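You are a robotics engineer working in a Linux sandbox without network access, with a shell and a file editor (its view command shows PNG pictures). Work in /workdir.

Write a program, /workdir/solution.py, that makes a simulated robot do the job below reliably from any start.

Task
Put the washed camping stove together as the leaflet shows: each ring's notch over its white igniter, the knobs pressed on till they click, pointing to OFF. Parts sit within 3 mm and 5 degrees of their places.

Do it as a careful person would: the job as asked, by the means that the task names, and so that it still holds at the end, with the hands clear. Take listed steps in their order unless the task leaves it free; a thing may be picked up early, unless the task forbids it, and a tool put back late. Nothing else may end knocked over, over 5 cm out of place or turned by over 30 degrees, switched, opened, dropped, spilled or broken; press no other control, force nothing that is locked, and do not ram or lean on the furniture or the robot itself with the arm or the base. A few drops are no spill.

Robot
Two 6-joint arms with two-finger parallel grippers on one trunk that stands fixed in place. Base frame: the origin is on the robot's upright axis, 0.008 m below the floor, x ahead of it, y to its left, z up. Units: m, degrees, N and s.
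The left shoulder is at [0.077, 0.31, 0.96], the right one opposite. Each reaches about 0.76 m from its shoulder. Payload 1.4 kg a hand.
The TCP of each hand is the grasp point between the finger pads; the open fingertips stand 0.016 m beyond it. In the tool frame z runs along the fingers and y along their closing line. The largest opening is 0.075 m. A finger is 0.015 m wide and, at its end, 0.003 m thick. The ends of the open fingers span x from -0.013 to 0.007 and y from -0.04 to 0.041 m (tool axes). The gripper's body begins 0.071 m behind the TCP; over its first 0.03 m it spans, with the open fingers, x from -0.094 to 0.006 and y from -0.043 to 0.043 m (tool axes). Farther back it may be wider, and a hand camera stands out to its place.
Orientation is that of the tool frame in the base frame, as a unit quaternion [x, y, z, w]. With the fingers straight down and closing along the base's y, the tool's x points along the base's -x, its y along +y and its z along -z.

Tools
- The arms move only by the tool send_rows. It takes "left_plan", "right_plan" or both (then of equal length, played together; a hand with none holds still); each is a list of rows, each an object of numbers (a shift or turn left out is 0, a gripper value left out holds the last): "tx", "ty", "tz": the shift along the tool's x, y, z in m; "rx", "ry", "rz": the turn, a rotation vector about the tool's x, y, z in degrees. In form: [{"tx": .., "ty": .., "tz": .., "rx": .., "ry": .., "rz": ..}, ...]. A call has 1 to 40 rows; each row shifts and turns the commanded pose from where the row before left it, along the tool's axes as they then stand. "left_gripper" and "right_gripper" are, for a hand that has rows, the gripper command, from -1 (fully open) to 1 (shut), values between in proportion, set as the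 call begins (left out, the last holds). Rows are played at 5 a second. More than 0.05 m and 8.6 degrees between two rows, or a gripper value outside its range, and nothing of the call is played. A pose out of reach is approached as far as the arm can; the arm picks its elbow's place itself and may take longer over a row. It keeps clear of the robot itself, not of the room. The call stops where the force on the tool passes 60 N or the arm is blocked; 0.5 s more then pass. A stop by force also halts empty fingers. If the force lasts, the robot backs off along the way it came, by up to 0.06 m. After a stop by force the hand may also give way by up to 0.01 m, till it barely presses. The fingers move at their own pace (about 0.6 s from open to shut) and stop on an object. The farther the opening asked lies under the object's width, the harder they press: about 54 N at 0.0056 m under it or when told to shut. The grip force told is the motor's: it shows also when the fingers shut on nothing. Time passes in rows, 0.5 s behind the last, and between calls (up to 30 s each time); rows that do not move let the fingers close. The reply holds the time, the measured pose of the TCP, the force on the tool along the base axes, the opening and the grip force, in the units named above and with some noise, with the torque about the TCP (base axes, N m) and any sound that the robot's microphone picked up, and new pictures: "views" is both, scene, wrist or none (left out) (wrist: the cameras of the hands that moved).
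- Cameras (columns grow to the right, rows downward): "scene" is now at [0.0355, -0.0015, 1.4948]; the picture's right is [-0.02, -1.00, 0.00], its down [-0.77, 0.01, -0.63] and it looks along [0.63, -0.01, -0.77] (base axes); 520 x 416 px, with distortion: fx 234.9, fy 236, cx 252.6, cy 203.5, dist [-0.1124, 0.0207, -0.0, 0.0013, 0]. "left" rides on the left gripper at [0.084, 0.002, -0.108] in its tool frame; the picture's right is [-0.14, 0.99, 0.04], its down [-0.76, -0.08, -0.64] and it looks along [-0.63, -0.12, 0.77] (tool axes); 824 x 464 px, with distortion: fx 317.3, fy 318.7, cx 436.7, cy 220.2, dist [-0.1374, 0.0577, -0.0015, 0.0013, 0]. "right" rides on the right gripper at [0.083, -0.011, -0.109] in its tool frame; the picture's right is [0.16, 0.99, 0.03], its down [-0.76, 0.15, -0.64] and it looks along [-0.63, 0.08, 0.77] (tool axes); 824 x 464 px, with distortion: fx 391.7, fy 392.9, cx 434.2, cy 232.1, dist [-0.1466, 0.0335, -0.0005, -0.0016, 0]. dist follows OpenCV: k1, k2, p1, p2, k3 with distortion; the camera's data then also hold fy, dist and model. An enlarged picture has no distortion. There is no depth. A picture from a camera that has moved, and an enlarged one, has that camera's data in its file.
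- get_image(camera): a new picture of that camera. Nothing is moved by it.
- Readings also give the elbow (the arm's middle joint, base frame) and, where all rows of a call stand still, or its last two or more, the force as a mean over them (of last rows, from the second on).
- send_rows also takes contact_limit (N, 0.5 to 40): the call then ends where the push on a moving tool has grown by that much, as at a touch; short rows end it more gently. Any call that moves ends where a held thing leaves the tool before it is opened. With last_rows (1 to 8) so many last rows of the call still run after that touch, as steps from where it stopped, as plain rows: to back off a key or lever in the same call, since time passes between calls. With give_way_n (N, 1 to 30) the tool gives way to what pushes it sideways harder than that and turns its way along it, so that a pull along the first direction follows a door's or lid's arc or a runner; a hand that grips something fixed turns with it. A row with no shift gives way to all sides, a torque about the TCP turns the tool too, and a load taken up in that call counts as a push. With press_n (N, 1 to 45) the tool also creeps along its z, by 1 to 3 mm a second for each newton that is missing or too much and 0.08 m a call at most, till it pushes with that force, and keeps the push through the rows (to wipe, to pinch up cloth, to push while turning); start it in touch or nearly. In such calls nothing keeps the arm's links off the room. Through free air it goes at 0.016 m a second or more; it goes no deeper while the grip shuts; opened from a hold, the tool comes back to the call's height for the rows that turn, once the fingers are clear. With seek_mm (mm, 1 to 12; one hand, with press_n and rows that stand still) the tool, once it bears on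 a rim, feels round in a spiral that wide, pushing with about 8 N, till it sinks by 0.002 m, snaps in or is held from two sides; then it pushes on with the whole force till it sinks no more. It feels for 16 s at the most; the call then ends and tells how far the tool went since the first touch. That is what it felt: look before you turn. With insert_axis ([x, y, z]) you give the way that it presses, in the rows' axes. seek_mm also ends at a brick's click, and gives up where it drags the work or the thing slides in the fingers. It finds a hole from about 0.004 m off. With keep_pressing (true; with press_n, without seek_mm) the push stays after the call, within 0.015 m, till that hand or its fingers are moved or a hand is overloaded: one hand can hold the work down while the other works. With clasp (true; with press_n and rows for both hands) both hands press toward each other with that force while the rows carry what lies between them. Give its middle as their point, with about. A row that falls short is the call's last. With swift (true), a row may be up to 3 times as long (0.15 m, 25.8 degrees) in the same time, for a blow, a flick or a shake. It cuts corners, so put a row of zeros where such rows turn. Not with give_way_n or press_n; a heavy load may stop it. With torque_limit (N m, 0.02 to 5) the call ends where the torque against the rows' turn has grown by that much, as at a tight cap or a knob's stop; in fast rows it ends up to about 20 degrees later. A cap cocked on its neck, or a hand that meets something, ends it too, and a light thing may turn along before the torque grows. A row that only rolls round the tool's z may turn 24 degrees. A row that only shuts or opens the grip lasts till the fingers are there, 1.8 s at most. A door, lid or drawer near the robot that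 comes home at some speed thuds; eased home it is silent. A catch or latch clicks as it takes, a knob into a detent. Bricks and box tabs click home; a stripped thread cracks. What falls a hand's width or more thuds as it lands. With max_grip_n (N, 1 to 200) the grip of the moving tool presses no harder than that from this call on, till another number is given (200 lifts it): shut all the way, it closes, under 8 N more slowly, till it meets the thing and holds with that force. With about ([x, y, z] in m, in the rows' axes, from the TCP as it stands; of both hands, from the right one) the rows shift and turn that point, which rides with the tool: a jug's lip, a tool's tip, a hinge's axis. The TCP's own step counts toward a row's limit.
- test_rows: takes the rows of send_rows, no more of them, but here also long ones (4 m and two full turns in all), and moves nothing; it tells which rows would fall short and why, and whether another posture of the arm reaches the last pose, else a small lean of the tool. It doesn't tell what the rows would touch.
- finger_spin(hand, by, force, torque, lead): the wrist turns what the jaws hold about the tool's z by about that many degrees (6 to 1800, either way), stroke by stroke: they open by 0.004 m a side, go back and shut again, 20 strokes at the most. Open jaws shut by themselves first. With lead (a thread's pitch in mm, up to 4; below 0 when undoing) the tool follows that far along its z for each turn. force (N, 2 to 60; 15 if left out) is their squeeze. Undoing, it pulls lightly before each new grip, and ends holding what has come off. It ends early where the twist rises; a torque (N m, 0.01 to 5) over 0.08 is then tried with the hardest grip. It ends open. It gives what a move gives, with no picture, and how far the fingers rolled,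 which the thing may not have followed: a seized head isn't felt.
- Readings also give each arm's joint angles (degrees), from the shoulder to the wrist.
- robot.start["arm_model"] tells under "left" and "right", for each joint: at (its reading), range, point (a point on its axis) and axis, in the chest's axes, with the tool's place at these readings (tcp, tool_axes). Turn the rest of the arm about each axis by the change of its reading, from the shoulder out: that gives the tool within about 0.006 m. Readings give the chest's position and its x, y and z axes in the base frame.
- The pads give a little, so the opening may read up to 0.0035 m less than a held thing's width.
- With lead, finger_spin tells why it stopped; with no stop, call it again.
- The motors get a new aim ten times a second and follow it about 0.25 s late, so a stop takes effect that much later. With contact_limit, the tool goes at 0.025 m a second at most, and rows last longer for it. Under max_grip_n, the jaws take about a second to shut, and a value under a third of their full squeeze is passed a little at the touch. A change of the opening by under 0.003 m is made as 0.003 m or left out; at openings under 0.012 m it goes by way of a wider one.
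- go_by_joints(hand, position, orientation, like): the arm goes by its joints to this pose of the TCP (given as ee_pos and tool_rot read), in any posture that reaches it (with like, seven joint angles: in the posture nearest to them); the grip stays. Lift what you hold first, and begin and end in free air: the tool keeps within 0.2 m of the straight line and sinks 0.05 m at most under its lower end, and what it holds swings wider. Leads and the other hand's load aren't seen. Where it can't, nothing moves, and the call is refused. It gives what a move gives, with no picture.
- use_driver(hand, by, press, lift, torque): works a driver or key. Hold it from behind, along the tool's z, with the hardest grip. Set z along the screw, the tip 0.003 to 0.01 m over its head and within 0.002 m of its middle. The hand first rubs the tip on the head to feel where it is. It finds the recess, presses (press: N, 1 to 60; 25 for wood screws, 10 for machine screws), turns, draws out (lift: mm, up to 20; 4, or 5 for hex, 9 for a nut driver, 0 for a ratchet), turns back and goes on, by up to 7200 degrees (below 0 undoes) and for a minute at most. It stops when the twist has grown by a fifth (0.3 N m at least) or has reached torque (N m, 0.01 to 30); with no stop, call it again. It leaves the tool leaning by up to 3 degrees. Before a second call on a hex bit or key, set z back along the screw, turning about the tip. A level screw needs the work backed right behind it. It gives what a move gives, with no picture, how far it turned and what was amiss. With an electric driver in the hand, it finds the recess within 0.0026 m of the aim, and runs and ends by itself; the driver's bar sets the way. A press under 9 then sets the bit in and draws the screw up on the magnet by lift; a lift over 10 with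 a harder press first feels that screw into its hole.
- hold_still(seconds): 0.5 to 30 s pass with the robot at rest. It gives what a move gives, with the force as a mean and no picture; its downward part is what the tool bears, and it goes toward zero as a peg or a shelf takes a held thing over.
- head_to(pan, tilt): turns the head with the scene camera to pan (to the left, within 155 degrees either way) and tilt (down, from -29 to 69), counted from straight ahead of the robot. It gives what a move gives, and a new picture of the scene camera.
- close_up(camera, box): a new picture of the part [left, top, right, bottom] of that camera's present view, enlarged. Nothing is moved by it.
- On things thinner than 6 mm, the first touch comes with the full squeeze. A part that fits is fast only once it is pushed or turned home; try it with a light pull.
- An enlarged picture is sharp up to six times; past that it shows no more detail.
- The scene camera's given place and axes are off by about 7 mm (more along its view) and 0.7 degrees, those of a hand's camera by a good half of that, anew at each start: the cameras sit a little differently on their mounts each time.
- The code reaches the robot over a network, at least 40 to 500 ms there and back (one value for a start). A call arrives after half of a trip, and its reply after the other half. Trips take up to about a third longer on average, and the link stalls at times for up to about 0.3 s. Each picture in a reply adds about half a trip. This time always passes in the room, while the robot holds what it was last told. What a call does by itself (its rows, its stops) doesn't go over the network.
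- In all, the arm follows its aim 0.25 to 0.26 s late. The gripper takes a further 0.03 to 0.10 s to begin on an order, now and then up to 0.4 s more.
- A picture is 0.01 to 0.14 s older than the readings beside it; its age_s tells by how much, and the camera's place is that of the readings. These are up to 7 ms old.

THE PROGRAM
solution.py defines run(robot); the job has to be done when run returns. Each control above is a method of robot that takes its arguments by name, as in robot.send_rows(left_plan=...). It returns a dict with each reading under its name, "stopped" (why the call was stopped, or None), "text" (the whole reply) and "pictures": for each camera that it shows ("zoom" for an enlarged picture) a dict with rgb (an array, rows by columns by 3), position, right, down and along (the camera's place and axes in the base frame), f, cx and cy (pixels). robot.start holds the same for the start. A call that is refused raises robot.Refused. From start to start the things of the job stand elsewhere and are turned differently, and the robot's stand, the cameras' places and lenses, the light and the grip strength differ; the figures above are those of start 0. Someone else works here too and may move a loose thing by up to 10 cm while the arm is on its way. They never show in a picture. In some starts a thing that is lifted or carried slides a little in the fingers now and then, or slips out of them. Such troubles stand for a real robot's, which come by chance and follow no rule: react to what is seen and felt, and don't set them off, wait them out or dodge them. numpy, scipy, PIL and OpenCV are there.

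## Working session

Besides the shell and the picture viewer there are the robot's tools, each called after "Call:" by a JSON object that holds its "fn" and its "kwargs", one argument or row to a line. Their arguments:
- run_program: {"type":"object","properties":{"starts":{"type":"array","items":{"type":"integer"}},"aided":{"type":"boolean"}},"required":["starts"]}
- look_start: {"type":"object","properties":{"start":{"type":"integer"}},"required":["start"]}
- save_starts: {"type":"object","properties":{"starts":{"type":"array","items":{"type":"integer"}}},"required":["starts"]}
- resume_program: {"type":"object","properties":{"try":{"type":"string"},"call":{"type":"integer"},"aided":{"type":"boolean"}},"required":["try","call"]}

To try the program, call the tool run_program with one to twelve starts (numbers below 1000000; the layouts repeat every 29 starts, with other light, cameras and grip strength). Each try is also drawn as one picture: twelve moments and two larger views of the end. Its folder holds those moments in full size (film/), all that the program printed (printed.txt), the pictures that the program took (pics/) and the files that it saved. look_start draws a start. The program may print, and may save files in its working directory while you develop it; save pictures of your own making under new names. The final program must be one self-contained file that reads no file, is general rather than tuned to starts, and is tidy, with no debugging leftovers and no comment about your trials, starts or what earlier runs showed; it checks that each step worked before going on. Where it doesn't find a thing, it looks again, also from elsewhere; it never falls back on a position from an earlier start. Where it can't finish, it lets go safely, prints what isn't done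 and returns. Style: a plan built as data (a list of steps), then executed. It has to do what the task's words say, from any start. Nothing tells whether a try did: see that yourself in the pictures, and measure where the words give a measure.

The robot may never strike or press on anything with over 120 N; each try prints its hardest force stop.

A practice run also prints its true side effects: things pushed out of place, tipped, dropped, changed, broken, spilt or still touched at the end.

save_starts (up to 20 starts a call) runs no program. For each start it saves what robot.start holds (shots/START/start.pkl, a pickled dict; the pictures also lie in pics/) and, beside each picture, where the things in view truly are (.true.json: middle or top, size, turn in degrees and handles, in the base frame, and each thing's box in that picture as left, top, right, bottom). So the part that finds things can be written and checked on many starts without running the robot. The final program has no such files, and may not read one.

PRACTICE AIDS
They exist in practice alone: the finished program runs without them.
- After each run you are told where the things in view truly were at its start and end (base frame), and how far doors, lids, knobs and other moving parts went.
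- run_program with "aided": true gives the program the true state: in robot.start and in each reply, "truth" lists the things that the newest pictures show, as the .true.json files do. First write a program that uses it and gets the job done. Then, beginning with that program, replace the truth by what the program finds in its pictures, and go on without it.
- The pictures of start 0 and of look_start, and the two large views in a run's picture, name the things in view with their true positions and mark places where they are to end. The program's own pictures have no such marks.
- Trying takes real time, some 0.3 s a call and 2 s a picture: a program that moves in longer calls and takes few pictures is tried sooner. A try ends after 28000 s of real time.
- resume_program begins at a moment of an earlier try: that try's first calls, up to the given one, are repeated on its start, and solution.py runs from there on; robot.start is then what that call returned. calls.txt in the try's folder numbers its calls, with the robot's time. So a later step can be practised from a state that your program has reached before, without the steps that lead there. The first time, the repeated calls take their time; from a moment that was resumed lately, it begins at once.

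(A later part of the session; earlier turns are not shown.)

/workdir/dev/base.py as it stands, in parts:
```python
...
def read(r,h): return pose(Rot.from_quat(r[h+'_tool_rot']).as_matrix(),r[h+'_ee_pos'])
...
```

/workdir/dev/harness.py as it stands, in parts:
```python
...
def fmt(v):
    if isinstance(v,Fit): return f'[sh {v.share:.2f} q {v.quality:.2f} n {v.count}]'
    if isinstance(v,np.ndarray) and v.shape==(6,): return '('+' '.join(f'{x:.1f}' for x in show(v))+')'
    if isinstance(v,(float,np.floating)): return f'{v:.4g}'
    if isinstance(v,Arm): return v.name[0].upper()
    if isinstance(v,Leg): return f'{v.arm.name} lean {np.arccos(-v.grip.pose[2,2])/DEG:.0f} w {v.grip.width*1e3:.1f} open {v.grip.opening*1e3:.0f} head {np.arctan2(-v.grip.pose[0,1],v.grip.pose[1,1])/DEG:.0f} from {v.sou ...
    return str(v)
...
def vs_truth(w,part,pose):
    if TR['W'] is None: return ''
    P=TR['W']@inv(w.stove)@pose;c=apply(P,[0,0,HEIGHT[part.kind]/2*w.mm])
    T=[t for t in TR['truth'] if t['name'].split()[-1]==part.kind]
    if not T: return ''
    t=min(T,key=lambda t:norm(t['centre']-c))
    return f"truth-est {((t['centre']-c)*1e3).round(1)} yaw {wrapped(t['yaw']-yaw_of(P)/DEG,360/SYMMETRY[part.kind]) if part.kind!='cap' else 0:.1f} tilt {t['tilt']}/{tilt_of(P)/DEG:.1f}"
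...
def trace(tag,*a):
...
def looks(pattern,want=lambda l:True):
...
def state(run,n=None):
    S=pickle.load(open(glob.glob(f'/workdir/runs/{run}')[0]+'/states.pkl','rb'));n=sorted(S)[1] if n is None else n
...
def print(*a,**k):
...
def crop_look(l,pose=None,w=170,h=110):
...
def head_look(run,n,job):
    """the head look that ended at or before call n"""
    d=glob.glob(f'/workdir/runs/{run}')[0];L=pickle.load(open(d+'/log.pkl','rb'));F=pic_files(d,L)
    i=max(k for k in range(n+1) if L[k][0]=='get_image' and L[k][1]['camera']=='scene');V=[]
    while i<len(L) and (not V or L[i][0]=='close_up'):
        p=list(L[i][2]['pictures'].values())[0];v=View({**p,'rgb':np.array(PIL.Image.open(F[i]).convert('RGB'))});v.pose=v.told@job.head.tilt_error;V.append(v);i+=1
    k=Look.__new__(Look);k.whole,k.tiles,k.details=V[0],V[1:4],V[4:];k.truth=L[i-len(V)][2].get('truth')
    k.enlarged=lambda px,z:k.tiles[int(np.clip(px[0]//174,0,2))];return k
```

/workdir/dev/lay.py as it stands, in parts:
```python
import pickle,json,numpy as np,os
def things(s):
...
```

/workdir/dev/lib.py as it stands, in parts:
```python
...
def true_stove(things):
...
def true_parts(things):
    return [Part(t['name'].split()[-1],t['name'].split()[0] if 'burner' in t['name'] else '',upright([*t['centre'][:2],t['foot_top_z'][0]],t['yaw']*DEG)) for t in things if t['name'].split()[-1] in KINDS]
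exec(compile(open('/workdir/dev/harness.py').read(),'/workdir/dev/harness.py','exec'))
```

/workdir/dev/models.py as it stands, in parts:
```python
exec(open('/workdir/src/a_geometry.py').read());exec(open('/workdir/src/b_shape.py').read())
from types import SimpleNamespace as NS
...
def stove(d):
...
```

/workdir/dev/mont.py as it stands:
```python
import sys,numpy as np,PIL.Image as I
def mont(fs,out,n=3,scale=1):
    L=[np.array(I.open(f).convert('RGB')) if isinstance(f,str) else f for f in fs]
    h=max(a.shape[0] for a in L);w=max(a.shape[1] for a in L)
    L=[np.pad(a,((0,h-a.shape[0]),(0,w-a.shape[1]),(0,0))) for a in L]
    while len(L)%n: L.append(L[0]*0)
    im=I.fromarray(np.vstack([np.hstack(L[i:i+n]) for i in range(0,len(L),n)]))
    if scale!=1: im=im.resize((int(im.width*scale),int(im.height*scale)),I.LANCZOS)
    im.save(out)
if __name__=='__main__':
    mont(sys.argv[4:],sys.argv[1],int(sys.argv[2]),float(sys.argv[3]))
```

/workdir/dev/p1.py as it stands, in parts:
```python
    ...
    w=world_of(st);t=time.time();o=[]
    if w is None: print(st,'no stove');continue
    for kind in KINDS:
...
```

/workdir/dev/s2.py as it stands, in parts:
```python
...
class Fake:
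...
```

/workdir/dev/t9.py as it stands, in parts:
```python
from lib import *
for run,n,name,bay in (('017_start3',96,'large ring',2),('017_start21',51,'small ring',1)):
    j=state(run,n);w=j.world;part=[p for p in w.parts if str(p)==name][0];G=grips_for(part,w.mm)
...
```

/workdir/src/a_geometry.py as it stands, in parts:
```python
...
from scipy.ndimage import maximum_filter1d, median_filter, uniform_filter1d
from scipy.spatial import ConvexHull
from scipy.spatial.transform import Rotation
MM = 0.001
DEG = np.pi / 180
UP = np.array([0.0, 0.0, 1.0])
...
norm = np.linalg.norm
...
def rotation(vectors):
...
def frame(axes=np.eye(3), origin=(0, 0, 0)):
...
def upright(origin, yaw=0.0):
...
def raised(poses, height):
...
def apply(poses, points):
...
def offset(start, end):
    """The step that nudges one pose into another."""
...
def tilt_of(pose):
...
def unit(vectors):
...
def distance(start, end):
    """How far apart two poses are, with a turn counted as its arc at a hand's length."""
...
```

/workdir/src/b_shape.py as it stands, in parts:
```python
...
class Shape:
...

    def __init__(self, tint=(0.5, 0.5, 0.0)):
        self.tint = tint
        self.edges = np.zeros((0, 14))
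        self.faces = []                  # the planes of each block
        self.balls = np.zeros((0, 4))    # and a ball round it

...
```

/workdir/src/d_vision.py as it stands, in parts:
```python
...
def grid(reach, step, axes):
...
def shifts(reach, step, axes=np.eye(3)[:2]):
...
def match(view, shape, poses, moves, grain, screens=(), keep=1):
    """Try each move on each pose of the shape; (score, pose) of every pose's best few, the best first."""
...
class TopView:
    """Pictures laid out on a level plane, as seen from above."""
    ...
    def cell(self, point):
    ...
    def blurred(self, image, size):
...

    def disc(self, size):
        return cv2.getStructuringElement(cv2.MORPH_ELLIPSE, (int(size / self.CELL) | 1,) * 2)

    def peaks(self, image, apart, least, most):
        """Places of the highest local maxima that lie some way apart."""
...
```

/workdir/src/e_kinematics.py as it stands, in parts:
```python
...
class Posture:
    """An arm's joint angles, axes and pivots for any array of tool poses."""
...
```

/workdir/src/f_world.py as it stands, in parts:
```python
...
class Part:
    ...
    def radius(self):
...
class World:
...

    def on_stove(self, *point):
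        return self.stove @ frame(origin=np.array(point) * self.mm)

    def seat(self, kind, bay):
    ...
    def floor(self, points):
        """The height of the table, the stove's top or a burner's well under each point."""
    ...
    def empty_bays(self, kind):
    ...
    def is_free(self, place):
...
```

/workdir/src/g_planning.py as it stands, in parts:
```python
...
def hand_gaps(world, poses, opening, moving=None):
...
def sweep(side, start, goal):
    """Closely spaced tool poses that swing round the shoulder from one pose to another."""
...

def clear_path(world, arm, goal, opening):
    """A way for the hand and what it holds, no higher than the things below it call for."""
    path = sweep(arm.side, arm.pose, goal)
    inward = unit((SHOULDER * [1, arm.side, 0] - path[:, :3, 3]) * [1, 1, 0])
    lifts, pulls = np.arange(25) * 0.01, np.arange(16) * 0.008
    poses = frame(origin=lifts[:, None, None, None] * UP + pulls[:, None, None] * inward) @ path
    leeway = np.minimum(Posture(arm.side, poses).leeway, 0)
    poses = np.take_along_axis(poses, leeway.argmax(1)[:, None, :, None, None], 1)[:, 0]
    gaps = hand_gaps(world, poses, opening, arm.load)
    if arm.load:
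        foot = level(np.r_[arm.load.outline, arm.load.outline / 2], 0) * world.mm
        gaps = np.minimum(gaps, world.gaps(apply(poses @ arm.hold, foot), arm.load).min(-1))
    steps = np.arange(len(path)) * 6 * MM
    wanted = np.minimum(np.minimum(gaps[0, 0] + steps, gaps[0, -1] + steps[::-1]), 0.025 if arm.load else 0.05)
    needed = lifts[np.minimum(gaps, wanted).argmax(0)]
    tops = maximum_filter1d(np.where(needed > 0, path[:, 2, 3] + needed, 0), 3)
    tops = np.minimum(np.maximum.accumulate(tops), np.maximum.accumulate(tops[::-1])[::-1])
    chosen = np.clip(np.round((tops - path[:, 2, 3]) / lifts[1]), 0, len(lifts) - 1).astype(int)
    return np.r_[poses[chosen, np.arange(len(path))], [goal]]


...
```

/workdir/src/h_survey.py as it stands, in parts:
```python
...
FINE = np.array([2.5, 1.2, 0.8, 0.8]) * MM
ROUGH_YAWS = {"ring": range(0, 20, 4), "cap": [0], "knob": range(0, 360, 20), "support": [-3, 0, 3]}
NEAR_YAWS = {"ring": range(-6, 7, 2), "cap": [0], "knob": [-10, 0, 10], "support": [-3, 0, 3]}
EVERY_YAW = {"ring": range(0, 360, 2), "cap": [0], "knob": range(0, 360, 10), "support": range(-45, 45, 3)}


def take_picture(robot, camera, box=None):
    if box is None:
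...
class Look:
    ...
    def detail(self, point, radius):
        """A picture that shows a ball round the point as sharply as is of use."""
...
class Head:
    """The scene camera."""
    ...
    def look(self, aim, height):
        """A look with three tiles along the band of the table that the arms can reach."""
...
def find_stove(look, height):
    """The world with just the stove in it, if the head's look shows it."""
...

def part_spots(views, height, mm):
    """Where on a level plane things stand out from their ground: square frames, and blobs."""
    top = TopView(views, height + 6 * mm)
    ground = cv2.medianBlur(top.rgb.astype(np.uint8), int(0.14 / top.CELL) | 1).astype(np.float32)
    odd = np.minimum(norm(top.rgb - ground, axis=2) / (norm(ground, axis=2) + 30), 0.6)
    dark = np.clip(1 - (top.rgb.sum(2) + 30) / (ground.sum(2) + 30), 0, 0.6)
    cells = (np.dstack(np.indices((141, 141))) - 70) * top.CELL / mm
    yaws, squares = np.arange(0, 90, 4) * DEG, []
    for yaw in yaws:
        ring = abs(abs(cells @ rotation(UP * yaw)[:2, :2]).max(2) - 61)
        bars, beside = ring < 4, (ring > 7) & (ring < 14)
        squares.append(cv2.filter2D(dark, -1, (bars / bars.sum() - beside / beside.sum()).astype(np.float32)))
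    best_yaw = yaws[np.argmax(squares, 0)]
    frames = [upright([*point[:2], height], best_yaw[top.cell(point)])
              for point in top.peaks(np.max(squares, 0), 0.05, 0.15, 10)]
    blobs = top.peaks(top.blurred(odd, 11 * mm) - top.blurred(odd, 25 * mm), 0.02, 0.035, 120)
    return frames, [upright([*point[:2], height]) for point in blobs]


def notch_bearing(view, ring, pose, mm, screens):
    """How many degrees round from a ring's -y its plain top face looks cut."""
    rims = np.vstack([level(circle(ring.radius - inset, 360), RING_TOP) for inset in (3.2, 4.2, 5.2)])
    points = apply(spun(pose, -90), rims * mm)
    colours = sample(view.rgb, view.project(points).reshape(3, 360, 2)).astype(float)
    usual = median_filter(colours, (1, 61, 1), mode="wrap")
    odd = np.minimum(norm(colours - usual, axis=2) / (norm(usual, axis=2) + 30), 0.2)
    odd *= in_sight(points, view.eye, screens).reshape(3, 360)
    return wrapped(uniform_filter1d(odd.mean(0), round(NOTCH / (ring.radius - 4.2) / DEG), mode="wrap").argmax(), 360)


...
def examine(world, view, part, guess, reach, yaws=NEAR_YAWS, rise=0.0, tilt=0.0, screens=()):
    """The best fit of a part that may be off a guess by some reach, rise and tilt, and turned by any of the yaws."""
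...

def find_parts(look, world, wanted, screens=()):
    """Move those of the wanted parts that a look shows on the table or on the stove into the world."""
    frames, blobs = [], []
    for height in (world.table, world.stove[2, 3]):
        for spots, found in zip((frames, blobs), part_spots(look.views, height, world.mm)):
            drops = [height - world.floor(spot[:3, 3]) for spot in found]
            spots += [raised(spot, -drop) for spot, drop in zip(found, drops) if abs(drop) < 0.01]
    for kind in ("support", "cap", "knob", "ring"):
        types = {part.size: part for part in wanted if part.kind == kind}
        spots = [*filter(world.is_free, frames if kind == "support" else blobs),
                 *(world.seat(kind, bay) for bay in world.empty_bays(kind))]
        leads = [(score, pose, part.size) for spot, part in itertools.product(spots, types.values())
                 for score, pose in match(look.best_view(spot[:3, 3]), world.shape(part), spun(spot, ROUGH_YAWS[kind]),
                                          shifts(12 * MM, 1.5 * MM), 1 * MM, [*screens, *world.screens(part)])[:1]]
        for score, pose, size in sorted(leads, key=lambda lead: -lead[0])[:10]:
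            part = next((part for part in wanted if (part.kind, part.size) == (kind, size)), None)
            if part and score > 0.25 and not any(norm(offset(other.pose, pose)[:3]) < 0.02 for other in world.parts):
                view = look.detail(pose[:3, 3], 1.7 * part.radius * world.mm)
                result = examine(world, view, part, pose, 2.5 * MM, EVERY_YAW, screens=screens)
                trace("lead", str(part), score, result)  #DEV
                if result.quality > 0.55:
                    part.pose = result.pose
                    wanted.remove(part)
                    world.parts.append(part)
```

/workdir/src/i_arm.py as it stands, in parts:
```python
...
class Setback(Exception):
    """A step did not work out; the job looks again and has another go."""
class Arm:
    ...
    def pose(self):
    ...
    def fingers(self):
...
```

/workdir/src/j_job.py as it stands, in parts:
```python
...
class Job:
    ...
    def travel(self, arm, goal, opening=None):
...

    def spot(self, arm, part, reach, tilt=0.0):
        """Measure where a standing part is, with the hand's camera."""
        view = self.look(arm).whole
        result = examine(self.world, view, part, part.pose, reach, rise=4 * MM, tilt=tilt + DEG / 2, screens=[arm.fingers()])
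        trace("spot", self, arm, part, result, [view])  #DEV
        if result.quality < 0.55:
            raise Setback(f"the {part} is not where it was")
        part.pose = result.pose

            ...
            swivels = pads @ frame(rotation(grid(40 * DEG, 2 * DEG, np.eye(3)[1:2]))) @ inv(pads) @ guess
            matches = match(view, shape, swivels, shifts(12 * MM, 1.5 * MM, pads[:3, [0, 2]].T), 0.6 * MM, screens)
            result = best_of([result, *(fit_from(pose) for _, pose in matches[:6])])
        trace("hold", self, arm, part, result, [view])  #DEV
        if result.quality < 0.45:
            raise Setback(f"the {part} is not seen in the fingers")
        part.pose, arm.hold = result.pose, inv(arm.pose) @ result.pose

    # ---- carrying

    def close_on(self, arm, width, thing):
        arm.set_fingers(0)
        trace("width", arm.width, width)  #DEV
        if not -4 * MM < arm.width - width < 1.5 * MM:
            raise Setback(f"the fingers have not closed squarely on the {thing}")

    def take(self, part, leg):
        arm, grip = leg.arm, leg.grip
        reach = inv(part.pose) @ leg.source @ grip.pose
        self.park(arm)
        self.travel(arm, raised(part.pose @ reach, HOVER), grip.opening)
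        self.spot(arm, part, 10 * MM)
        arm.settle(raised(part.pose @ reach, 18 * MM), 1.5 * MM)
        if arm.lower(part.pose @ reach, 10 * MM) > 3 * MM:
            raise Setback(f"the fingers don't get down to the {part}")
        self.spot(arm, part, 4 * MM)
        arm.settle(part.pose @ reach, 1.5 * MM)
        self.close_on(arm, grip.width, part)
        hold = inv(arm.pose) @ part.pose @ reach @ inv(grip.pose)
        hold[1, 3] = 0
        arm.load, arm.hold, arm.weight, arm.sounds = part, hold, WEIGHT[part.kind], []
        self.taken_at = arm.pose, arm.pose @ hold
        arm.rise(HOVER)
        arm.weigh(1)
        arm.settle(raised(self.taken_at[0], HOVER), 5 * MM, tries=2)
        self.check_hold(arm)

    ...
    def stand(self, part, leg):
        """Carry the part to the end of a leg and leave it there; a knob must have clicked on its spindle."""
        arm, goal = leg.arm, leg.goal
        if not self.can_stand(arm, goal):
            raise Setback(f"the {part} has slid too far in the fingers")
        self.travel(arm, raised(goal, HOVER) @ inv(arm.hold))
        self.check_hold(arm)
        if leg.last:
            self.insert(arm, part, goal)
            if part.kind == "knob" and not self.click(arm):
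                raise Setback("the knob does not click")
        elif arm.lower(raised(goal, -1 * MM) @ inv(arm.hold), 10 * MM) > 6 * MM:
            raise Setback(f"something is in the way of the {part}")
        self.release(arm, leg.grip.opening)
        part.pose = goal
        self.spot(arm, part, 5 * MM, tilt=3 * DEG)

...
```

```bash
cd /workdir/dev && cat > d1.py <<'E'
from lib import *
import lay,s2
D=[]
for d in sorted(glob.glob('/workdir/runs/012_*')):
    st=d.split('start')[1];h=Head(s2.Fake(d));k=h.look((5,56),.75);w=find_stove(k,.795)
    eye=k.whole.eye;C=frame(rotation(np.cross(w.stove[:3,2],UP)),eye)@frame(origin=-eye);w.stove=C@w.stove
    for v in k.views: v.pose=C@v.pose;v.cache={}
    T=lay.things(st);W,s=true_stove(T)
    if W is None: print('no stove',st);continue
    P=true_parts(T)
    for p in P: L=inv(W)@p.pose;L[:3,3]*=w.scale/s;p.pose=w.stove@L
    D.append((d[14:],k.views,w,P))
for run in ['017_start0','017_start21','017_start24','018_start6','019_start21','019_start3']+[f'020_start{s}' for s in (0,10,21,24,27,3)]:
    S=sorted(pickle.load(open(f'/workdir/runs/{run}/states.pkl','rb')))
    ns=[int(l.split()[0]) for l in open(f'/workdir/runs/{run}/trace.txt') if re.match(r'\d+ missing',l)]
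    for n in ns[:2 if run[-2:] in('t3','21') and run>'019' else 1]:
      try:
        j=state(run,n);k=head_look(run,n,j);w=j.world;T=k.truth;W,s=true_stove(T);P=true_parts(T);w.parts=[]
        for p in P: L=inv(W)@p.pose;L[:3,3]*=w.scale/s;p.pose=w.stove@L
        D.append((f'{run}:{n}',k.views,w,P))
      except Exception as e: print(run,n,repr(e))
pickle.dump(D,open('/tmp/d1.pkl','wb'));print(len(D),[len(d[3]) for d in D])
E
python d1.py
cat > d2.py <<'E'
from lib import *
D=pickle.load(open('/tmp/d1.pkl','rb'))
def field(top,blur,k):
    rgb=top.blurred(top.rgb,blur);a,b=np.gradient(rgb,axis=(0,1));z=a+1j*b
    return (z*z).sum(2)/((abs(z)**2).sum(2)+((norm(rgb,axis=2)+50)/k)**2)
def resp(Z,top,part,mm,sig):
    n=int(1.5*part.radius*mm/top.CELL)+3;cells=(np.dstack(np.indices((2*n+1,)*2))-n)*top.CELL/mm;R=[]
    for yaw in np.arange(0,90,4)*DEG if part.kind=='support' else [0]:
        d=abs(cells@rotation(UP*yaw)[:2,:2]).max(2) if part.kind=='support' else norm(cells,axis=2)
        a,b=np.gradient(d);w=sum(np.exp(-((d-part.radius+i)/sig)**2) for i in INS[part.kind]);K=(a+1j*b)**2*w/w.sum()
        R.append(cv2.filter2D(Z.real.copy(),-1,K.real.copy())+cv2.filter2D(Z.imag.copy(),-1,K.imag.copy()))
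    return np.max(R,0)
H={'ring':25,'cap':7,'knob':5,'support':4};INS={'ring':[0,8],'cap':[-1],'knob':[-2],'support':[-1,8]}
if __name__=='__main__':
  for kind,sig,k in eval(sys.argv[1]):
    o=[];t=time.time()
    for name,V,w,P in D:
        top=TopView(V,w.table+H[kind]*w.mm);Z=field(top,1.2*MM,k);c={}
        for p in P:
            if p.kind==kind:
                if p.size not in c:
                    R=resp(Z,top,p,w.mm,sig);c[p.size]=R,[q for q in top.peaks(R,.02,.05,100) if abs(w.floor(q)-w.table)<.01 and w.is_free(upright(q))]
                R,pk=c[p.size];i=[i for i,q in enumerate(pk) if norm(q[:2]-p.pose[:2,3])<.012]
                o.append((i[0],R[top.cell(pk[i[0]])],norm(pk[i[0]][:2]-p.pose[:2,3])*1e3,name+p.size[:1]) if i else (99,0,0,name+p.size[:1]))
    print(kind,sig,k,'ranks',np.bincount(np.minimum([x[0] for x in o],12)),'score',np.percentile([x[1] for x in o],[0,10,50]),'err',np.percentile([x[2] for x in o],[50,90,100]),[(x[3],x[0]) for x in o if x[0]>6][:8],round((time.time()-t)/len(D),1))
E
python d2.py "[('ring',1.5,50),('cap',2,50),('knob',2,50),('support',2,50)]"
```

```text
0 found 0.8772 ('medium', 'small', 'large') [sh 0.69 q 0.59 n 225]
0 found 0.8781 ('medium', 'small', 'large') [sh 0.68 q 0.60 n 246]
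0 found 0.9088 ('medium', 'small', 'large') [sh 0.75 q 0.65 n 293]
0 found 0.8786 ('medium', 'small', 'large') [sh 0.67 q 0.56 n 282]
0 found 0.9163 ('medium', 'small', 'large') [sh 0.71 q 0.64 n 291]
0 found 0.8474 ('medium', 'small', 'large') [sh 0.64 q 0.57 n 253]
no stove 21
0 found 0.876 ('medium', 'small', 'large') [sh 0.69 q 0.60 n 265]
0 found 0.9225 ('medium', 'small', 'large') [sh 0.70 q 0.61 n 298]
no stove 3
0 found 0.9146 ('medium', 'small', 'large') [sh 0.67 q 0.59 n 280]
no stove 4
0 found 0.9572 ('medium', 'small', 'large') [sh 0.67 q 0.60 n 274]
0 found 0.9171 ('medium', 'small', 'large') [sh 0.69 q 0.60 n 304]
0 found 0.9099 ('medium', 'small', 'large') [sh 0.71 q 0.62 n 256]
017_start0 50 LinAlgError('0-dimensional array given. Array must be at least two-dimensional')
017_start21 51 LinAlgError('0-dimensional array given. Array must be at least two-dimensional')
017_start24 49 LinAlgError('0-dimensional array given. Array must be at least two-dimensional')
018_start6 49 LinAlgError('0-dimensional array given. Array must be at least two-dimensional')
019_start21 51 LinAlgError('0-dimensional array given. Array must be at least two-dimensional')
019_start3 54 LinAlgError('0-dimensional array given. Array must be at least two-dimensional')
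020_start0 50 LinAlgError('0-dimensional array given. Array must be at least two-dimensional')
020_start10 49 LinAlgError('0-dimensional array given. Array must be at least two-dimensional')
020_start21 51 LinAlgError('0-dimensional array given. Array must be at least two-dimensional')
020_start21 97 LinAlgError('0-dimensional array given. Array must be at least two-dimensional')
020_start24 50 LinAlgError('0-dimensional array given. Array must be at least two-dimensional')
020_start27 49 LinAlgError('0-dimensional array given. Array must be at least two-dimensional')
020_start3 48 LinAlgError('0-dimensional array given. Array must be at least two-dimensional')
020_start3 82 LinAlgError('0-dimensional array given. Array must be at least two-dimensional')
9 [12, 12, 12, 12, 12, 12, 12, 12, 12]
ring 1.5 50 ranks [0 3 1 2 2 5 8 2 2 1 1] score [0.91 0.98 1.31] err [1.52 3.18 3.61] [('012_start1l', 9), ('012_start10m', 8), ('012_start10s', 10), ('012_start2m', 7), ('012_start5m', 7), ('012_start5s', 8)] 0.4
cap 2 50 ranks [27] score [1.96 2.03 2.31] err [1.03 2.19 2.53] [] 0.4
knob 2 50 ranks [0 9 8 7 2 1] score [1.4  1.54 1.95] err [1.6  2.82 4.67] [] 0.3
support 2 50 ranks [9 9 9] score [1.37 1.47 1.84] err [1.62 3.45 4.04] [] 0.9
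```

```bash
cd /workdir/dev && python - <<'E'
import re
s=open('harness.py').read()
s=s.replace("k.truth=L[i-len(V)][2].get('truth')","k.truth=next((L[q][2]['truth'] for q in range(i-len(V),-1,-1) if L[q][2].get('truth')),None)")
open('harness.py','w').write(s)
E
python - <<'E'
import pickle
L=pickle.load(open('/workdir/runs/020_start3/log.pkl','rb'))
for i in list(range(28,36))+list(range(66,72)): print(i,L[i][0],L[i][1].get('camera'),[t['name'][-5:] for t in L[i][2].get('truth') or []])
E
```

```text
28 get_image right [' ring', 'r cap', 'pport', ' ring', 'r cap', 'pport', ' ring', 'r cap', 'pport', ' knob', ' knob', ' knob', 'stove']
29 send_rows None [' ring', 'r cap', 'pport', ' ring', 'r cap', 'pport', ' ring', 'r cap', 'pport', ' knob', ' knob', ' knob', 'stove']
30 get_image right [' ring', 'r cap', 'pport', ' ring', 'r cap', 'pport', ' ring', 'r cap', 'pport', ' knob', ' knob', ' knob', 'stove']
31 send_rows None [' ring', 'r cap', 'pport', ' ring', 'r cap', 'pport', ' ring', 'r cap', 'pport', ' knob', ' knob', ' knob', 'stove']
32 get_image right [' ring', 'r cap', 'pport', ' ring', 'r cap', 'pport', ' ring', 'r cap', 'pport', ' knob', ' knob', ' knob', 'stove']
33 send_rows None [' ring', 'r cap', 'pport', ' ring', 'r cap', 'pport', ' ring', 'r cap', 'pport', ' knob', ' knob', ' knob', 'stove']
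34 get_image right [' ring', 'r cap', 'pport', ' ring', 'r cap', 'pport', ' ring', 'r cap', 'pport', ' knob', ' knob', ' knob', 'stove']
35 send_rows None [' ring', 'r cap', 'pport', ' ring', 'r cap', 'pport', ' ring', 'r cap', 'pport', ' knob', ' knob', ' knob', 'stove']
66 send_rows None [' ring', 'r cap', 'pport', ' ring', 'r cap', 'pport', ' ring', 'r cap', 'pport', ' knob', ' knob', ' knob', 'stove']
67 send_rows None [' ring', 'r cap', 'pport', ' ring', 'r cap', 'pport', ' ring', 'r cap', 'pport', ' knob', ' knob', ' knob', 'stove']
68 send_rows None [' ring', 'r cap', 'pport', ' ring', 'r cap', 'pport', ' ring', 'r cap', 'pport', ' knob', ' knob', ' knob', 'stove']
69 send_rows None [' ring', 'r cap', 'pport', ' ring', 'r cap', 'pport', ' ring', 'r cap', 'pport', ' knob', ' knob', ' knob', 'stove']
70 send_rows None [' ring', 'r cap', 'pport', ' ring', 'r cap', 'pport', ' ring', 'r cap', 'pport', ' knob', ' knob', ' knob', 'stove']
71 send_rows None [' ring', 'r cap', 'pport', ' ring', 'r cap', 'pport', ' ring', 'r cap', 'pport', ' knob', ' knob', ' knob', 'stove']
```

```bash
cd /workdir/dev && sed -i "s/if L\[q\]\[2\].get('truth')),None)/if len(L[q][2].get('truth') or [])>=13),None)/" harness.py && python d1.py | grep -v found; sed -i 's/a,b=np.gradient(d);/a,b=np.gradient(d*mm\/top.CELL);/; s/R,pk=c\[p.size\];/R,pk=c[p.size];pk=[q for q in pk if not any(r is not p and (r.kind!="ring" or kind=="ring") and norm(q[:2]-r.pose[:2,3])<(.02 if r.kind==kind else .035) for r in P)];bg.append(R[top.cell(pk[1])]);/; s/o=\[\];t=/o=[];bg=[];t=/; s/,.err.,/,"bg",np.percentile(bg,[50,100]),"err",/' d2.py; python d2.py "[('ring',1.5,50),('ring',1.5,100),('ring',1.2,30),('cap',1.5,50),('knob',1.5,50),('support',1.5,50)]"
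```

```text
no stove 21
no stove 3
no stove 4
23 [12, 12, 12, 12, 12, 12, 12, 12, 12, 12, 12, 12, 12, 12, 12, 12, 12, 12, 12, 12, 12, 12, 12]
ring 1.5 50 ranks [49  6  4  0  4  0  0  0  0  0  0  0  6] score [0.   0.37 0.5 ] bg [0.42 0.68] err [1.89 3.38 4.8 ] [('018_start6:49l', 99), ('019_start3:54l', 99), ('020_start27:49l', 99), ('020_start3:48m', 99), ('020_start3:48l', 99), ('020_start3:82l', 99)] 0.4
ring 1.5 100 ranks [49  5  2  0  4  0  0  0  0  0  0  0  9] score [0.   0.   0.54] bg [0.45 0.74] err [1.79 3.54 7.74] [('012_start1l', 99), ('012_start5m', 99), ('018_start6:49l', 99), ('019_start3:54l', 99), ('020_start21:97l', 99), ('020_start27:49l', 99), ('020_start3:48m', 99), ('020_start3:48l', 99)] 0.4
ring 1.2 30 ranks [47  8  5  0  4  0  0  1  0  0  0  0  4] score [0.   0.36 0.46] bg [0.38 0.63] err [2.15 3.38 4.42] [('018_start6:49s', 7), ('019_start3:54l', 99), ('020_start27:49l', 99), ('020_start3:48l', 99), ('020_start3:82l', 99)] 0.4
cap 1.5 50 ranks [69] score [0.88 0.94 0.96] bg [0.57 0.77] err [1.26 2.57 3.35] [] 0.4
knob 1.5 50 ranks [49 16  4] score [0.66 0.72 0.79] bg [0.74 0.88] err [1.56 3.07 4.67] [] 0.3
support 1.5 50 ranks [69] score [0.54 0.67 0.76] bg [0.38 0.43] err [2.27 3.97 4.7 ] [] 0.9
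```

```bash
cd /workdir/dev && cat > d3.py <<'E'
from d2 import *
ims=[]
for nm in ['018_start6:49l','018_start6:49s','019_start3:54l','020_start27:49l','020_start3:48m','020_start3:82m','020_start3:82s','012_start1l']:
    name,V,w,P=next(d for d in D if d[0]==nm[:-1]);p=next(p for p in P if p.kind=='ring' and p.size[0]==nm[-1])
    top=TopView(V,w.table+25*w.mm);R=resp(field(top,1.2*MM,50),top,p,w.mm,1.5);i,j=top.cell(p.pose[:3,3]);s=np.s_[i-35:i+35,j-35:j+35]
    ims.append(cv2.resize(np.vstack([top.rgb[s],np.dstack([np.clip(R[s],0,1)*400]*3)]).clip(0,255).astype(np.uint8),None,fx=2,fy=2,interpolation=cv2.INTER_CUBIC))
mont(ims,'/workdir/v/a.png',8)
E
python d3.py
```

```text
(no output)
```

View /workdir/v/a.png

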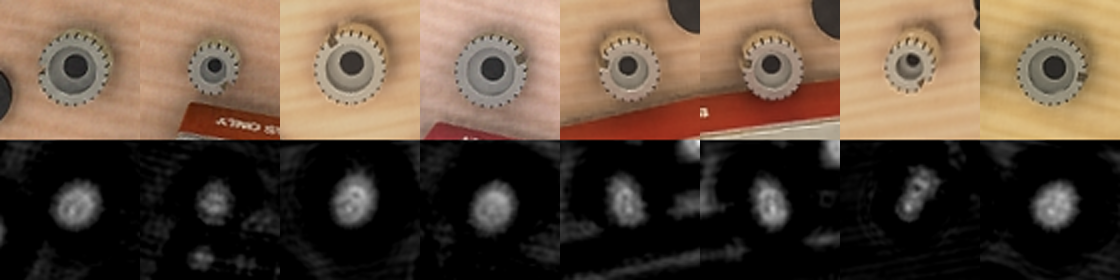

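```bash
cd /workdir && python - <<'E'
import re
def sub(f,a,b):
    s=open(f).read();assert s.count(a)==1,(f,a,s.count(a));open(f,'w').write(s.replace(a,b))
def block(f,start,end,new):
    s=open(f).read();i=s.index(start);j=s.index(end,i) if end else len(s);open(f,'w').write(s[:i]+new+s[j:])
open('dev/ed.py','w').write('''def sub(f,a,b):
    f=_f(f);s=open(f).read();assert s.count(a)==1,(f,a,s.count(a));open(f,'w').write(s.replace(a,b))
def block(f,start,end,new):
    f=_f(f);s=open(f).read();i=s.index(start);j=s.index(end,i) if end else len(s);open(f,'w').write(s[:i]+new+s[j:])
def _f(f):
    import glob;return glob.glob(f'/workdir/src/{f}_*.py')[0] if len(f)==1 else f
''')
f='src/h_survey.py'
sub(f,'''ROUGH_YAWS = {"ring": range(0, 20, 4), "cap": [0], "knob": range(0, 360, 20), "support": [-3, 0, 3]}\n''','')
sub(f,'''"support": range(-45, 45, 3)}\n''','''"support": range(-45, 45, 3)}
# How high the outlines of a part lie that show from above, and how far inside its radius.
OUTLINES = {"support": (4, [-1, 8]), "cap": (7, [-1]), "knob": (5, [-2]), "ring": (22, [0, 8, 15])}
''')
block(f,'def part_spots','def notch_bearing','''def likely_places(views, world, part):
    """Where edges of any colour follow the part's outline, on the table and on the stove; then its seats."""
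    height, insets = OUTLINES[part.kind]
    for floor in (world.table, world.stove[2, 3]):
        top = TopView(views, floor + height * world.mm)
        grain, scores = top.grain(), []
        reach = int(1.6 * part.radius * world.mm / top.CELL)
        cells = np.dstack(np.indices([2 * reach + 1] * 2)) - reach
        squares = (abs(cells @ rotation(UP * yaw * DEG)[:2, :2]).max(2) for yaw in range(0, 90, 4))
        for radii in squares if part.kind == "support" else [norm(cells, axis=2)]:
            weights = sum(np.exp(-((radii * top.CELL / world.mm - part.radius + inset) / 1.5) ** 2) for inset in insets)
            pattern = (np.dstack(np.gradient(radii)) @ [1, 1j]) ** 2 * weights / weights.sum()
            scores.append(correlate(grain, pattern.astype(np.complex64), "same", "fft").real)
        points = top.peaks(top.blurred(np.max(scores, 0), 3 * MM), 0.03, 0.18, 24)
        places = [upright([*point[:2], world.floor(point)]) for point in points]
        yield from [place for place in places if abs(place[2, 3] - floor) < 0.01 and world.is_free(place)][:6]
    yield from (world.seat(part.kind, bay) for bay in world.empty_bays(part.kind))


''')
block(f,'def find_parts',None,'''def find_parts(look, world, wanted, screens=()):
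    """Move those of the wanted parts that a look shows into the world, the plainest kinds first."""
    for part in sorted(wanted, key=lambda part: list(OUTLINES).index(part.kind)):
        for place in likely_places(look.views, world, part):
            result = examine(world, look.detail(place[:3, 3], 1.9 * part.radius * world.mm), part, place, 10 * MM,
                             EVERY_YAW, screens=screens)
            trace("lead", str(part), place[:3, 3], result)  #DEV
            if result.quality > CONVINCING:
                part.pose = result.pose
                wanted.remove(part)
                world.parts.append(part)
                break
''')
sub(f,'FINE = ','CONVINCING = 0.62        # the least quality of a fit that is believed\nFINE = ')
sub('src/a_geometry.py','from scipy.spatial import ConvexHull','from scipy.signal import correlate\nfrom scipy.spatial import ConvexHull')
sub('src/d_vision.py','''    def disc(self, size):''','''    def grain(self):
        """Twice the direction across the edges, as complex numbers that fade out where there is none."""
        rgb = self.blurred(self.rgb, 1.2 * MM)
        down, across = np.gradient(rgb, axis=(0, 1))
        squared = (down + 1j * across) ** 2
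        return squared.sum(2) / (abs(squared).sum(2) + (1 + norm(rgb, axis=2) / 50) ** 2)

    def disc(self, size):''')
E
cd dev; cat > d4.py <<'E'
from lib import *
import lib,s2
D=pickle.load(open('/tmp/d1.pkl','rb'));R={k:[] for k in KINDS}
for name,V,w,P in D[int(sys.argv[1])::2]:
    t=time.time()
    for p in sorted(P,key=lambda part: list(OUTLINES).index(part.kind)):
        for i,pl in enumerate(likely_places(V,w,p)):
            e=norm(pl[:2,3]-p.pose[:2,3])
            if e<.025: break
        R[p.kind].append((i,e*1e3));w.parts.append(p)
        if e>.008: print(name,p,i,e)
for k,v in R.items(): v=np.array(v);print(k,np.bincount(v[:,0].astype(int)),np.percentile(v[:,1],[50,90,100]))
print(time.time()-t)
E
python d4.py 0 & python d4.py 1; wait
```

```text
ring [19 12  2] [1.52 3.09 3.61]
cap [33] [1.24 2.36 3.01]
support [22 10  1] [1.96 2.86 3.96]
knob [17 13  3] [1.41 3.04 4.67]
4.150855779647827
ring [15 10  5  2  2  2] [2.17 4.2  6.83]
cap [36] [1.18 2.67 3.35]
support [19 17] [2.22 3.73 4.45]
knob [18 12  6] [2.   3.3  4.34]
3.9116451740264893
```

```bash
cd /workdir/dev && python - <<'E'
from ed import *
sub('h','world.is_free(place)][:6]','world.is_free(place)][:8]')
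sub('h','def find_parts','''def examine_held(world, view, part, fingers):
    """The best fit of a part that may have slid or swivelled between the fingers, though it seldom has."""
    shape, screens = world.shape(part), [fingers, *world.screens(part)]
    pads = fingers[1] @ frame(origin=(0, 0, 0.01))

    def fit_from(pose):
        return fit([view], shape, pose, [1 * MM, 0.5 * MM, 1 * MM, 1 * DEG, 3 * DEG, 1 * DEG], FINE, screens, pads)

    fits = [fit_from(part.pose)]
    if fits[0].share < 0.8:
        swivels = pads @ frame(rotation(grid(40 * DEG, 2 * DEG, np.eye(3)[1:2]))) @ inv(pads) @ part.pose
        matches = match(view, shape, swivels, shifts(12 * MM, 1.5 * MM, pads[:3, [0, 2]].T), 0.6 * MM, screens)
        matches.sort(key=lambda pair: 2.5 * distance(part.pose, pair[1]) - pair[0])
        fits += [fit_from(pose) for _, pose in matches[:6] + sorted(matches, key=lambda pair: -pair[0])[:3]]
    return max(fits, key=lambda result: result.quality - 2.5 * distance(part.pose, result.pose))


def find_parts''')
block('g','def clear_path','    gaps = hand_gaps(world, poses, opening, arm.load)','''def within_reach(side, poses):
    """Each pose, drawn toward the shoulder as far as the arm needs."""
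    inward = unit((SHOULDER * [1, side, 0] - poses[..., :3, 3]) * [1, 1, 0])
    drawn_in = frame(origin=np.multiply.outer(np.arange(16) * 0.008, inward)) @ poses
    leeway = np.minimum(Posture(side, drawn_in).leeway, 0)
    return np.take_along_axis(drawn_in, leeway.argmax(0)[None, ..., None, None], 0)[0]


def vantage(side, tool):
    """A pose over a grip from which the camera looks down on the part; a flat hand is tipped up for it."""
    excess = max(np.pi - tilt_of(tool) - 34 * DEG, 0)
    return within_reach(side, raised(tool, HOVER + 0.15 * excess) @ frame(rotation((0, excess, 0))))


def clear_path(world, arm, goal, opening):
    """A way for the hand and what it holds, no higher than the things below it call for."""
    path, lifts = sweep(arm.side, arm.pose, goal), np.arange(25) * 0.01
    poses = within_reach(arm.side, raised(path, lifts[:, None]))
''')
block('j','    def spot(','    # ---- carrying','''    def spot(self, arm, part, tool, opening, tilt=0.0):
        """Measure where a standing part is, from over the tool pose that grips it."""
        self.travel(arm, vantage(arm.side, tool), opening)
        view = self.look(arm).detail(self.world.middle(part), 1.5 * part.radius * self.world.mm + 10 * MM)
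        result = examine(self.world, view, part, part.pose, 10 * MM, rise=4 * MM, tilt=tilt + DEG / 2,
                         screens=[arm.fingers()])
        trace("spot", self, arm, part, result, [view])  #DEV
        if result.quality < 0.55:
            raise Setback(f"the {part} is not where it was")
        part.pose = result.pose

    def check_hold(self, arm):
        """Make sure that the part is still in the fingers, and measure how it lies there."""
        world, part = self.world, arm.load
        if arm.width < 2.5 * MM:
            raise Setback(f"the {part} has slipped out of the fingers")
        look = self.look(arm)
        part.pose = arm.pose @ arm.hold
        view = look.detail(world.middle(part), 1.5 * part.radius * world.mm)
        result = examine_held(world, view, part, arm.fingers())
        trace("hold", self, arm, part, result, [view])  #DEV
        if result.quality < 0.3:
            raise Setback(f"the {part} is not seen in the fingers")
        if result.quality > 0.45:
            part.pose, arm.hold = result.pose, inv(arm.pose) @ result.pose

''')
sub('j','''        self.travel(arm, raised(part.pose @ reach, HOVER), grip.opening)
        self.spot(arm, part, 10 * MM)
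''','''        self.spot(arm, part, part.pose @ reach, grip.opening)
        self.travel(arm, raised(part.pose @ reach, HOVER))
''')
sub('j','''        self.spot(arm, part, 4 * MM)
''','')
sub('j','self.spot(arm, part, 5 * MM, tilt=3 * DEG)','self.spot(arm, part, goal @ leg.grip.pose, leg.grip.opening, tilt=3 * DEG)')
sub('f','    def on_stove(','''    def middle(self, part):
        return apply(part.pose, (0, 0, HEIGHT[part.kind] / 2 * self.mm))

    def on_stove(''')
E
cat > h1.py <<'E'
from lib import *
n=0
for l in looks('020_start*',lambda l:l['tag']=='hold'):
    r=examine_held(l['world'],l['view'],l['part'],l['fingers']);o=offset(l['guess'],r.pose);n+=1
    if r.quality<.55 or norm(o[3:])>3*DEG or norm(o[:3])>2.5*MM: print(l['run'][9:],l['n'],l['part'],fmt(r),fmt(o),'lean',round(180-tilt_of(l['tool'])/DEG),vs_truth(l['world'],l['part'],r.pose) if 0 else '')
print(n)
E
python h1.py
```

```text
0 282 large cap [sh 0.81 q 0.51 n 45] (1.3 -0.3 -0.6 0.3 0.1 0.1) lean 40 
0 438 medium cap [sh 0.41 q 0.34 n 26] (-1.4 0.9 17.3 1.0 4.5 0.1) lean 44 
10 338 support [sh 0.68 q 0.62 n 92] (-1.1 -1.1 -2.3 -0.0 0.4 -0.2) lean 60 
24 283 small cap [sh 0.82 q 0.53 n 45] (-0.3 0.4 -0.1 -0.1 0.5 0.0) lean 34 
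24 309 support [sh 0.91 q 0.84 n 152] (-1.5 -0.0 -2.1 0.1 0.4 0.1) lean 27 
24 375 support [sh 0.87 q 0.79 n 148] (-1.5 -0.7 -2.4 0.1 0.2 -0.3) lean 35 
27 309 small cap [sh 0.85 q 0.54 n 50] (6.7 0.9 -0.3 0.2 -1.7 0.1) lean 46 
27 316 small cap [sh 0.70 q 0.54 n 43] (-1.2 1.0 0.0 -0.0 -0.2 -0.0) lean 44 
27 324 small cap [sh 0.67 q 0.51 n 41] (-0.3 -0.0 -0.4 -0.1 -0.2 -0.0) lean 45 
3 312 medium ring [sh 0.57 q 0.39 n 55] (-0.2 -2.3 -0.5 -2.7 -1.6 0.4) lean 54 
171
```

```bash
cd /workdir/dev && cat > h2.py <<'E'
from lib import *
ims=[]
for st,ns in ((0,[282,438]),(27,[309,324]),(3,[312]),(24,[283])):
  for l in looks(f'020_start{st}',lambda l:l['n'] in ns):
    r=examine_held(l['world'],l['view'],l['part'],l['fingers']);ims.append(crop_look(l,r.pose,220,125))
mont(ims,'/workdir/v/a.png',3)
E
python h2.py
```

```text
(no output)
```

View /workdir/v/a.png

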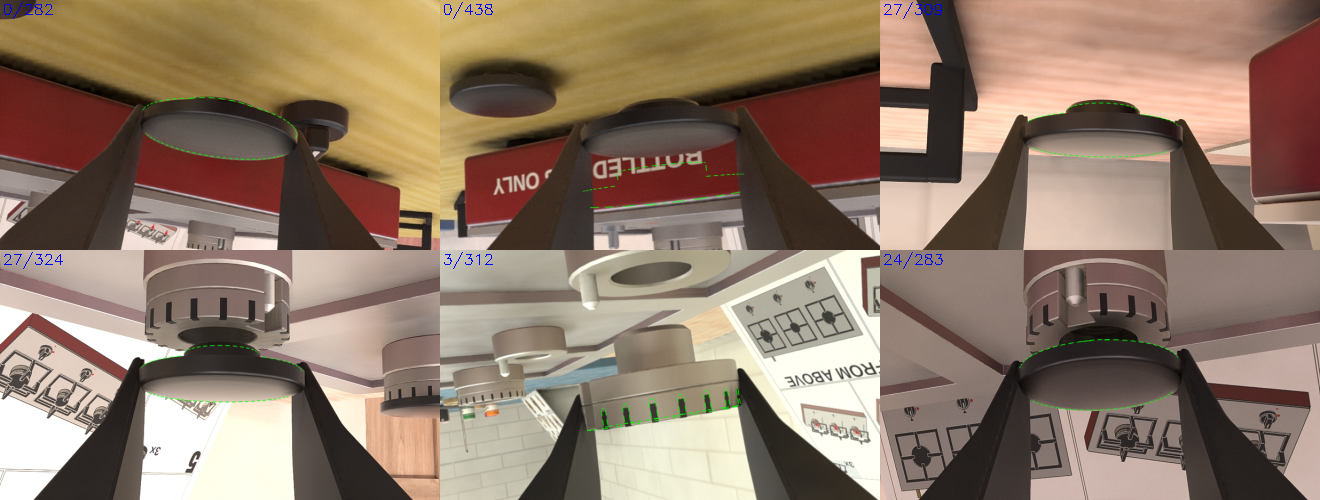

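```bash
cd /workdir/dev && python - <<'E'
from ed import *
sub('j','''        if result.quality < 0.3:
            raise Setback(f"the {part} is not seen in the fingers")
''','')
sub('b','tint=(0.5, 0.5, 0.0)','tint=(0.75, 0.25, 0.0)')
E
python h1.py; python - <<'E'
from lib import *
import lay
ok={}
for s in sorted(map(int,os.listdir('/workdir/shots'))):
    T=lay.things(s);ok.setdefault(s%29,[]).append(f'{s}:{len(T)}')
print(ok)
E
```

```text
0 282 large cap [sh 0.80 q 0.51 n 44] (1.2 -0.3 -0.6 0.3 0.0 0.1) lean 40 
0 438 medium cap [sh 0.65 q 0.36 n 35] (5.0 -2.7 -1.1 -0.7 -1.0 0.1) lean 44 
10 338 support [sh 0.68 q 0.62 n 92] (-1.6 -1.1 -2.5 -0.1 0.8 -0.2) lean 60 
24 283 small cap [sh 0.85 q 0.54 n 46] (-0.3 0.3 -0.1 -0.1 0.5 0.0) lean 34 
24 309 support [sh 0.91 q 0.84 n 152] (-1.5 -0.0 -2.1 0.1 0.4 0.1) lean 27 
24 375 support [sh 0.87 q 0.79 n 148] (-1.5 -0.7 -2.4 0.1 0.2 -0.3) lean 35 
27 309 small cap [sh 0.85 q 0.54 n 50] (6.7 0.9 -0.3 0.2 -1.7 0.1) lean 46 
27 316 small cap [sh 0.72 q 0.55 n 44] (-1.2 1.0 0.0 -0.0 -0.2 -0.1) lean 44 
27 324 small cap [sh 0.67 q 0.50 n 41] (-0.3 -0.0 -0.4 -0.1 -0.2 -0.0) lean 45 
3 312 medium ring [sh 0.59 q 0.41 n 57] (-0.2 -2.2 -0.5 -2.6 -1.5 0.4) lean 54 
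171
{0: ['0:13', '29:12', '58:12', '87:12', '116:12', '145:13'], 1: ['1:13', '30:13'], 2: ['2:13'], 3: ['3:12', '32:12', '61:12'], 4: ['4:12', '33:12', '62:12'], 5: ['5:13'], 6: ['6:13'], 7: ['7:13'], 8: ['8:13'], 9: ['9:13'], 10: ['10:13'], 11: ['11:13'], 12: ['12:13'], 13: ['13:13'], 14: ['14:13'], 15: ['15:13'], 16: ['16:13'], 17: ['17:13'], 18: ['18:13'], 19: ['19:12', '48:13', '77:12'], 20: ['20:13'], 21: ['21:12', '50:12', '79:12'], 22: ['22:13'], 23: ['23:13'], 24: ['24:13'], 25: ['25:13'], 26: ['26:13'], 27: ['27:13'], 28: ['28:13']}
```

Call:
{"fn": "save_starts", "kwargs": {
  "starts": [290,291,292,293,294,295,296,297,298,299,300,301,302,303,304,305,306,307,308,309]
}}

```text
shots/290: start.pkl, pics/000_scene.true.json, pics/000_right.true.json, pics/000_left.true.json
shots/291: start.pkl, pics/000_scene.true.json, pics/000_right.true.json, pics/000_left.true.json
shots/292: start.pkl, pics/000_scene.true.json, pics/000_right.true.json, pics/000_left.true.json
shots/293: start.pkl, pics/000_scene.true.json, pics/000_right.true.json, pics/000_left.true.json
shots/294: start.pkl, pics/000_scene.true.json, pics/000_right.true.json, pics/000_left.true.json
shots/295: start.pkl, pics/000_scene.true.json, pics/000_right.true.json, pics/000_left.true.json
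shots/296: start.pkl, pics/000_scene.true.json, pics/000_right.true.json, pics/000_left.true.json
shots/297: start.pkl, pics/000_scene.true.json, pics/000_right.true.json, pics/000_left.true.json
shots/298: start.pkl, pics/000_scene.true.json, pics/000_right.true.json, pics/000_left.true.json
shots/299: start.pkl, pics/000_scene.true.json, pics/000_right.true.json, pics/000_left.true.json
shots/300: start.pkl, pics/000_scene.true.json, pics/000_right.true.json, pics/000_left.true.json
shots/301: start.pkl, pics/000_scene.true.json, pics/000_right.true.json, pics/000_left.true.json
shots/302: start.pkl, pics/000_scene.true.json, pics/000_right.true.json, pics/000_left.true.json
shots/303: start.pkl, pics/000_scene.true.json, pics/000_right.true.json, pics/000_left.true.json
shots/304: start.pkl, pics/000_scene.true.json, pics/000_right.true.json, pics/000_left.true.json
shots/305: start.pkl, pics/000_scene.true.json, pics/000_right.true.json, pics/000_left.true.json
shots/306: start.pkl, pics/000_scene.true.json, pics/000_right.true.json, pics/000_left.true.json
shots/307: start.pkl, pics/000_scene.true.json, pics/000_right.true.json, pics/000_left.true.json
shots/308: start.pkl, pics/000_scene.true.json, pics/000_right.true.json, pics/000_left.true.json
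shots/309: start.pkl, pics/000_scene.true.json, pics/000_right.true.json, pics/000_left.true.json
```

```bash
cd /workdir/dev && python - <<'E'
from lib import *
import lay
for s in [0,145,290,1,30,291,6,296,17,307]:
    print(s,' '.join(f"{''.join(w[0] for w in t['name'].split())[::2]}({t['centre'][0]*100:.0f},{t['centre'][1]*100:.0f}"+(f",{t['yaw']:.0f}" if t['name'][-4:] in('port','tove') else '')+')' for t in lay.things(s)))
E
```

```text
0 c(65,6,-98) lc(45,11) lr(49,-42) mc(45,2) mr(49,27) p(61,56,-28) p(70,-33,121) p(74,46,139) sc(40,-36) sr(55,-30) s(39,-20) s(42,-10) s(49,18)
145 c(65,6,-98) lc(45,11) lr(49,-42) mc(45,2) mr(49,27) p(61,56,-28) p(70,-33,121) p(74,46,139) sc(40,-36) sr(55,-30) s(39,-20) s(42,-10) s(49,18)
290 lc(45,11) lr(49,-42) mc(45,2) mr(49,27) p(61,56,-28) p(70,-33,121) p(74,46,139) sc(40,-36) s(39,-20) s(42,-10) s(49,18)
1 c(62,-2,-101) lc(54,-46) lr(36,-26) mc(46,19) mr(35,-35) p(60,34,107) p(68,-41,172) p(80,28,94) sc(42,-10) sr(47,43) s(41,5) s(42,13) s(45,-32)
30 c(62,-2,-101) lc(54,-46) lr(36,-26) mc(46,19) mr(35,-35) p(60,34,107) p(68,-41,172) p(80,28,94) sc(42,-10) sr(47,43) s(41,5) s(42,13) s(45,-32)
291 c(62,-2,-101) lc(54,-46) lr(36,-26) mc(46,19) mr(35,-35) p(60,34,107) p(68,-41,172) p(80,28,94) sc(42,-10) sr(47,43) s(41,5) s(42,13) s(45,-32)
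6 c(62,6,-100) lc(43,27) lr(40,-30) mc(42,-38) mr(50,-26) p(52,48,-157) p(74,-29,8) p(78,38,-102) sc(39,2) sr(41,-14) s(34,-40) s(44,33) s(45,20)
296 c(62,6,-100) lc(43,27) lr(40,-30) mc(42,-38) mr(50,-26) p(52,48,-157) p(74,-29,8) p(78,38,-102) sc(39,2) sr(41,-14) s(34,-40) s(44,33) s(45,20)
17 c(60,16,-84) lc(40,26) lr(42,3) mc(44,-6) mr(60,-28) p(40,51,-39) p(69,50,15) p(76,-16,59) sc(54,-20) sr(37,35) s(40,16) s(42,10) s(45,-32)
307 c(60,16,-84) lc(40,26) lr(42,3) mc(44,-6) mr(60,-28) p(40,51,-39) p(69,50,15) p(76,-16,59) sc(54,-20) sr(37,35) s(40,16) s(42,10) s(45,-32)
```

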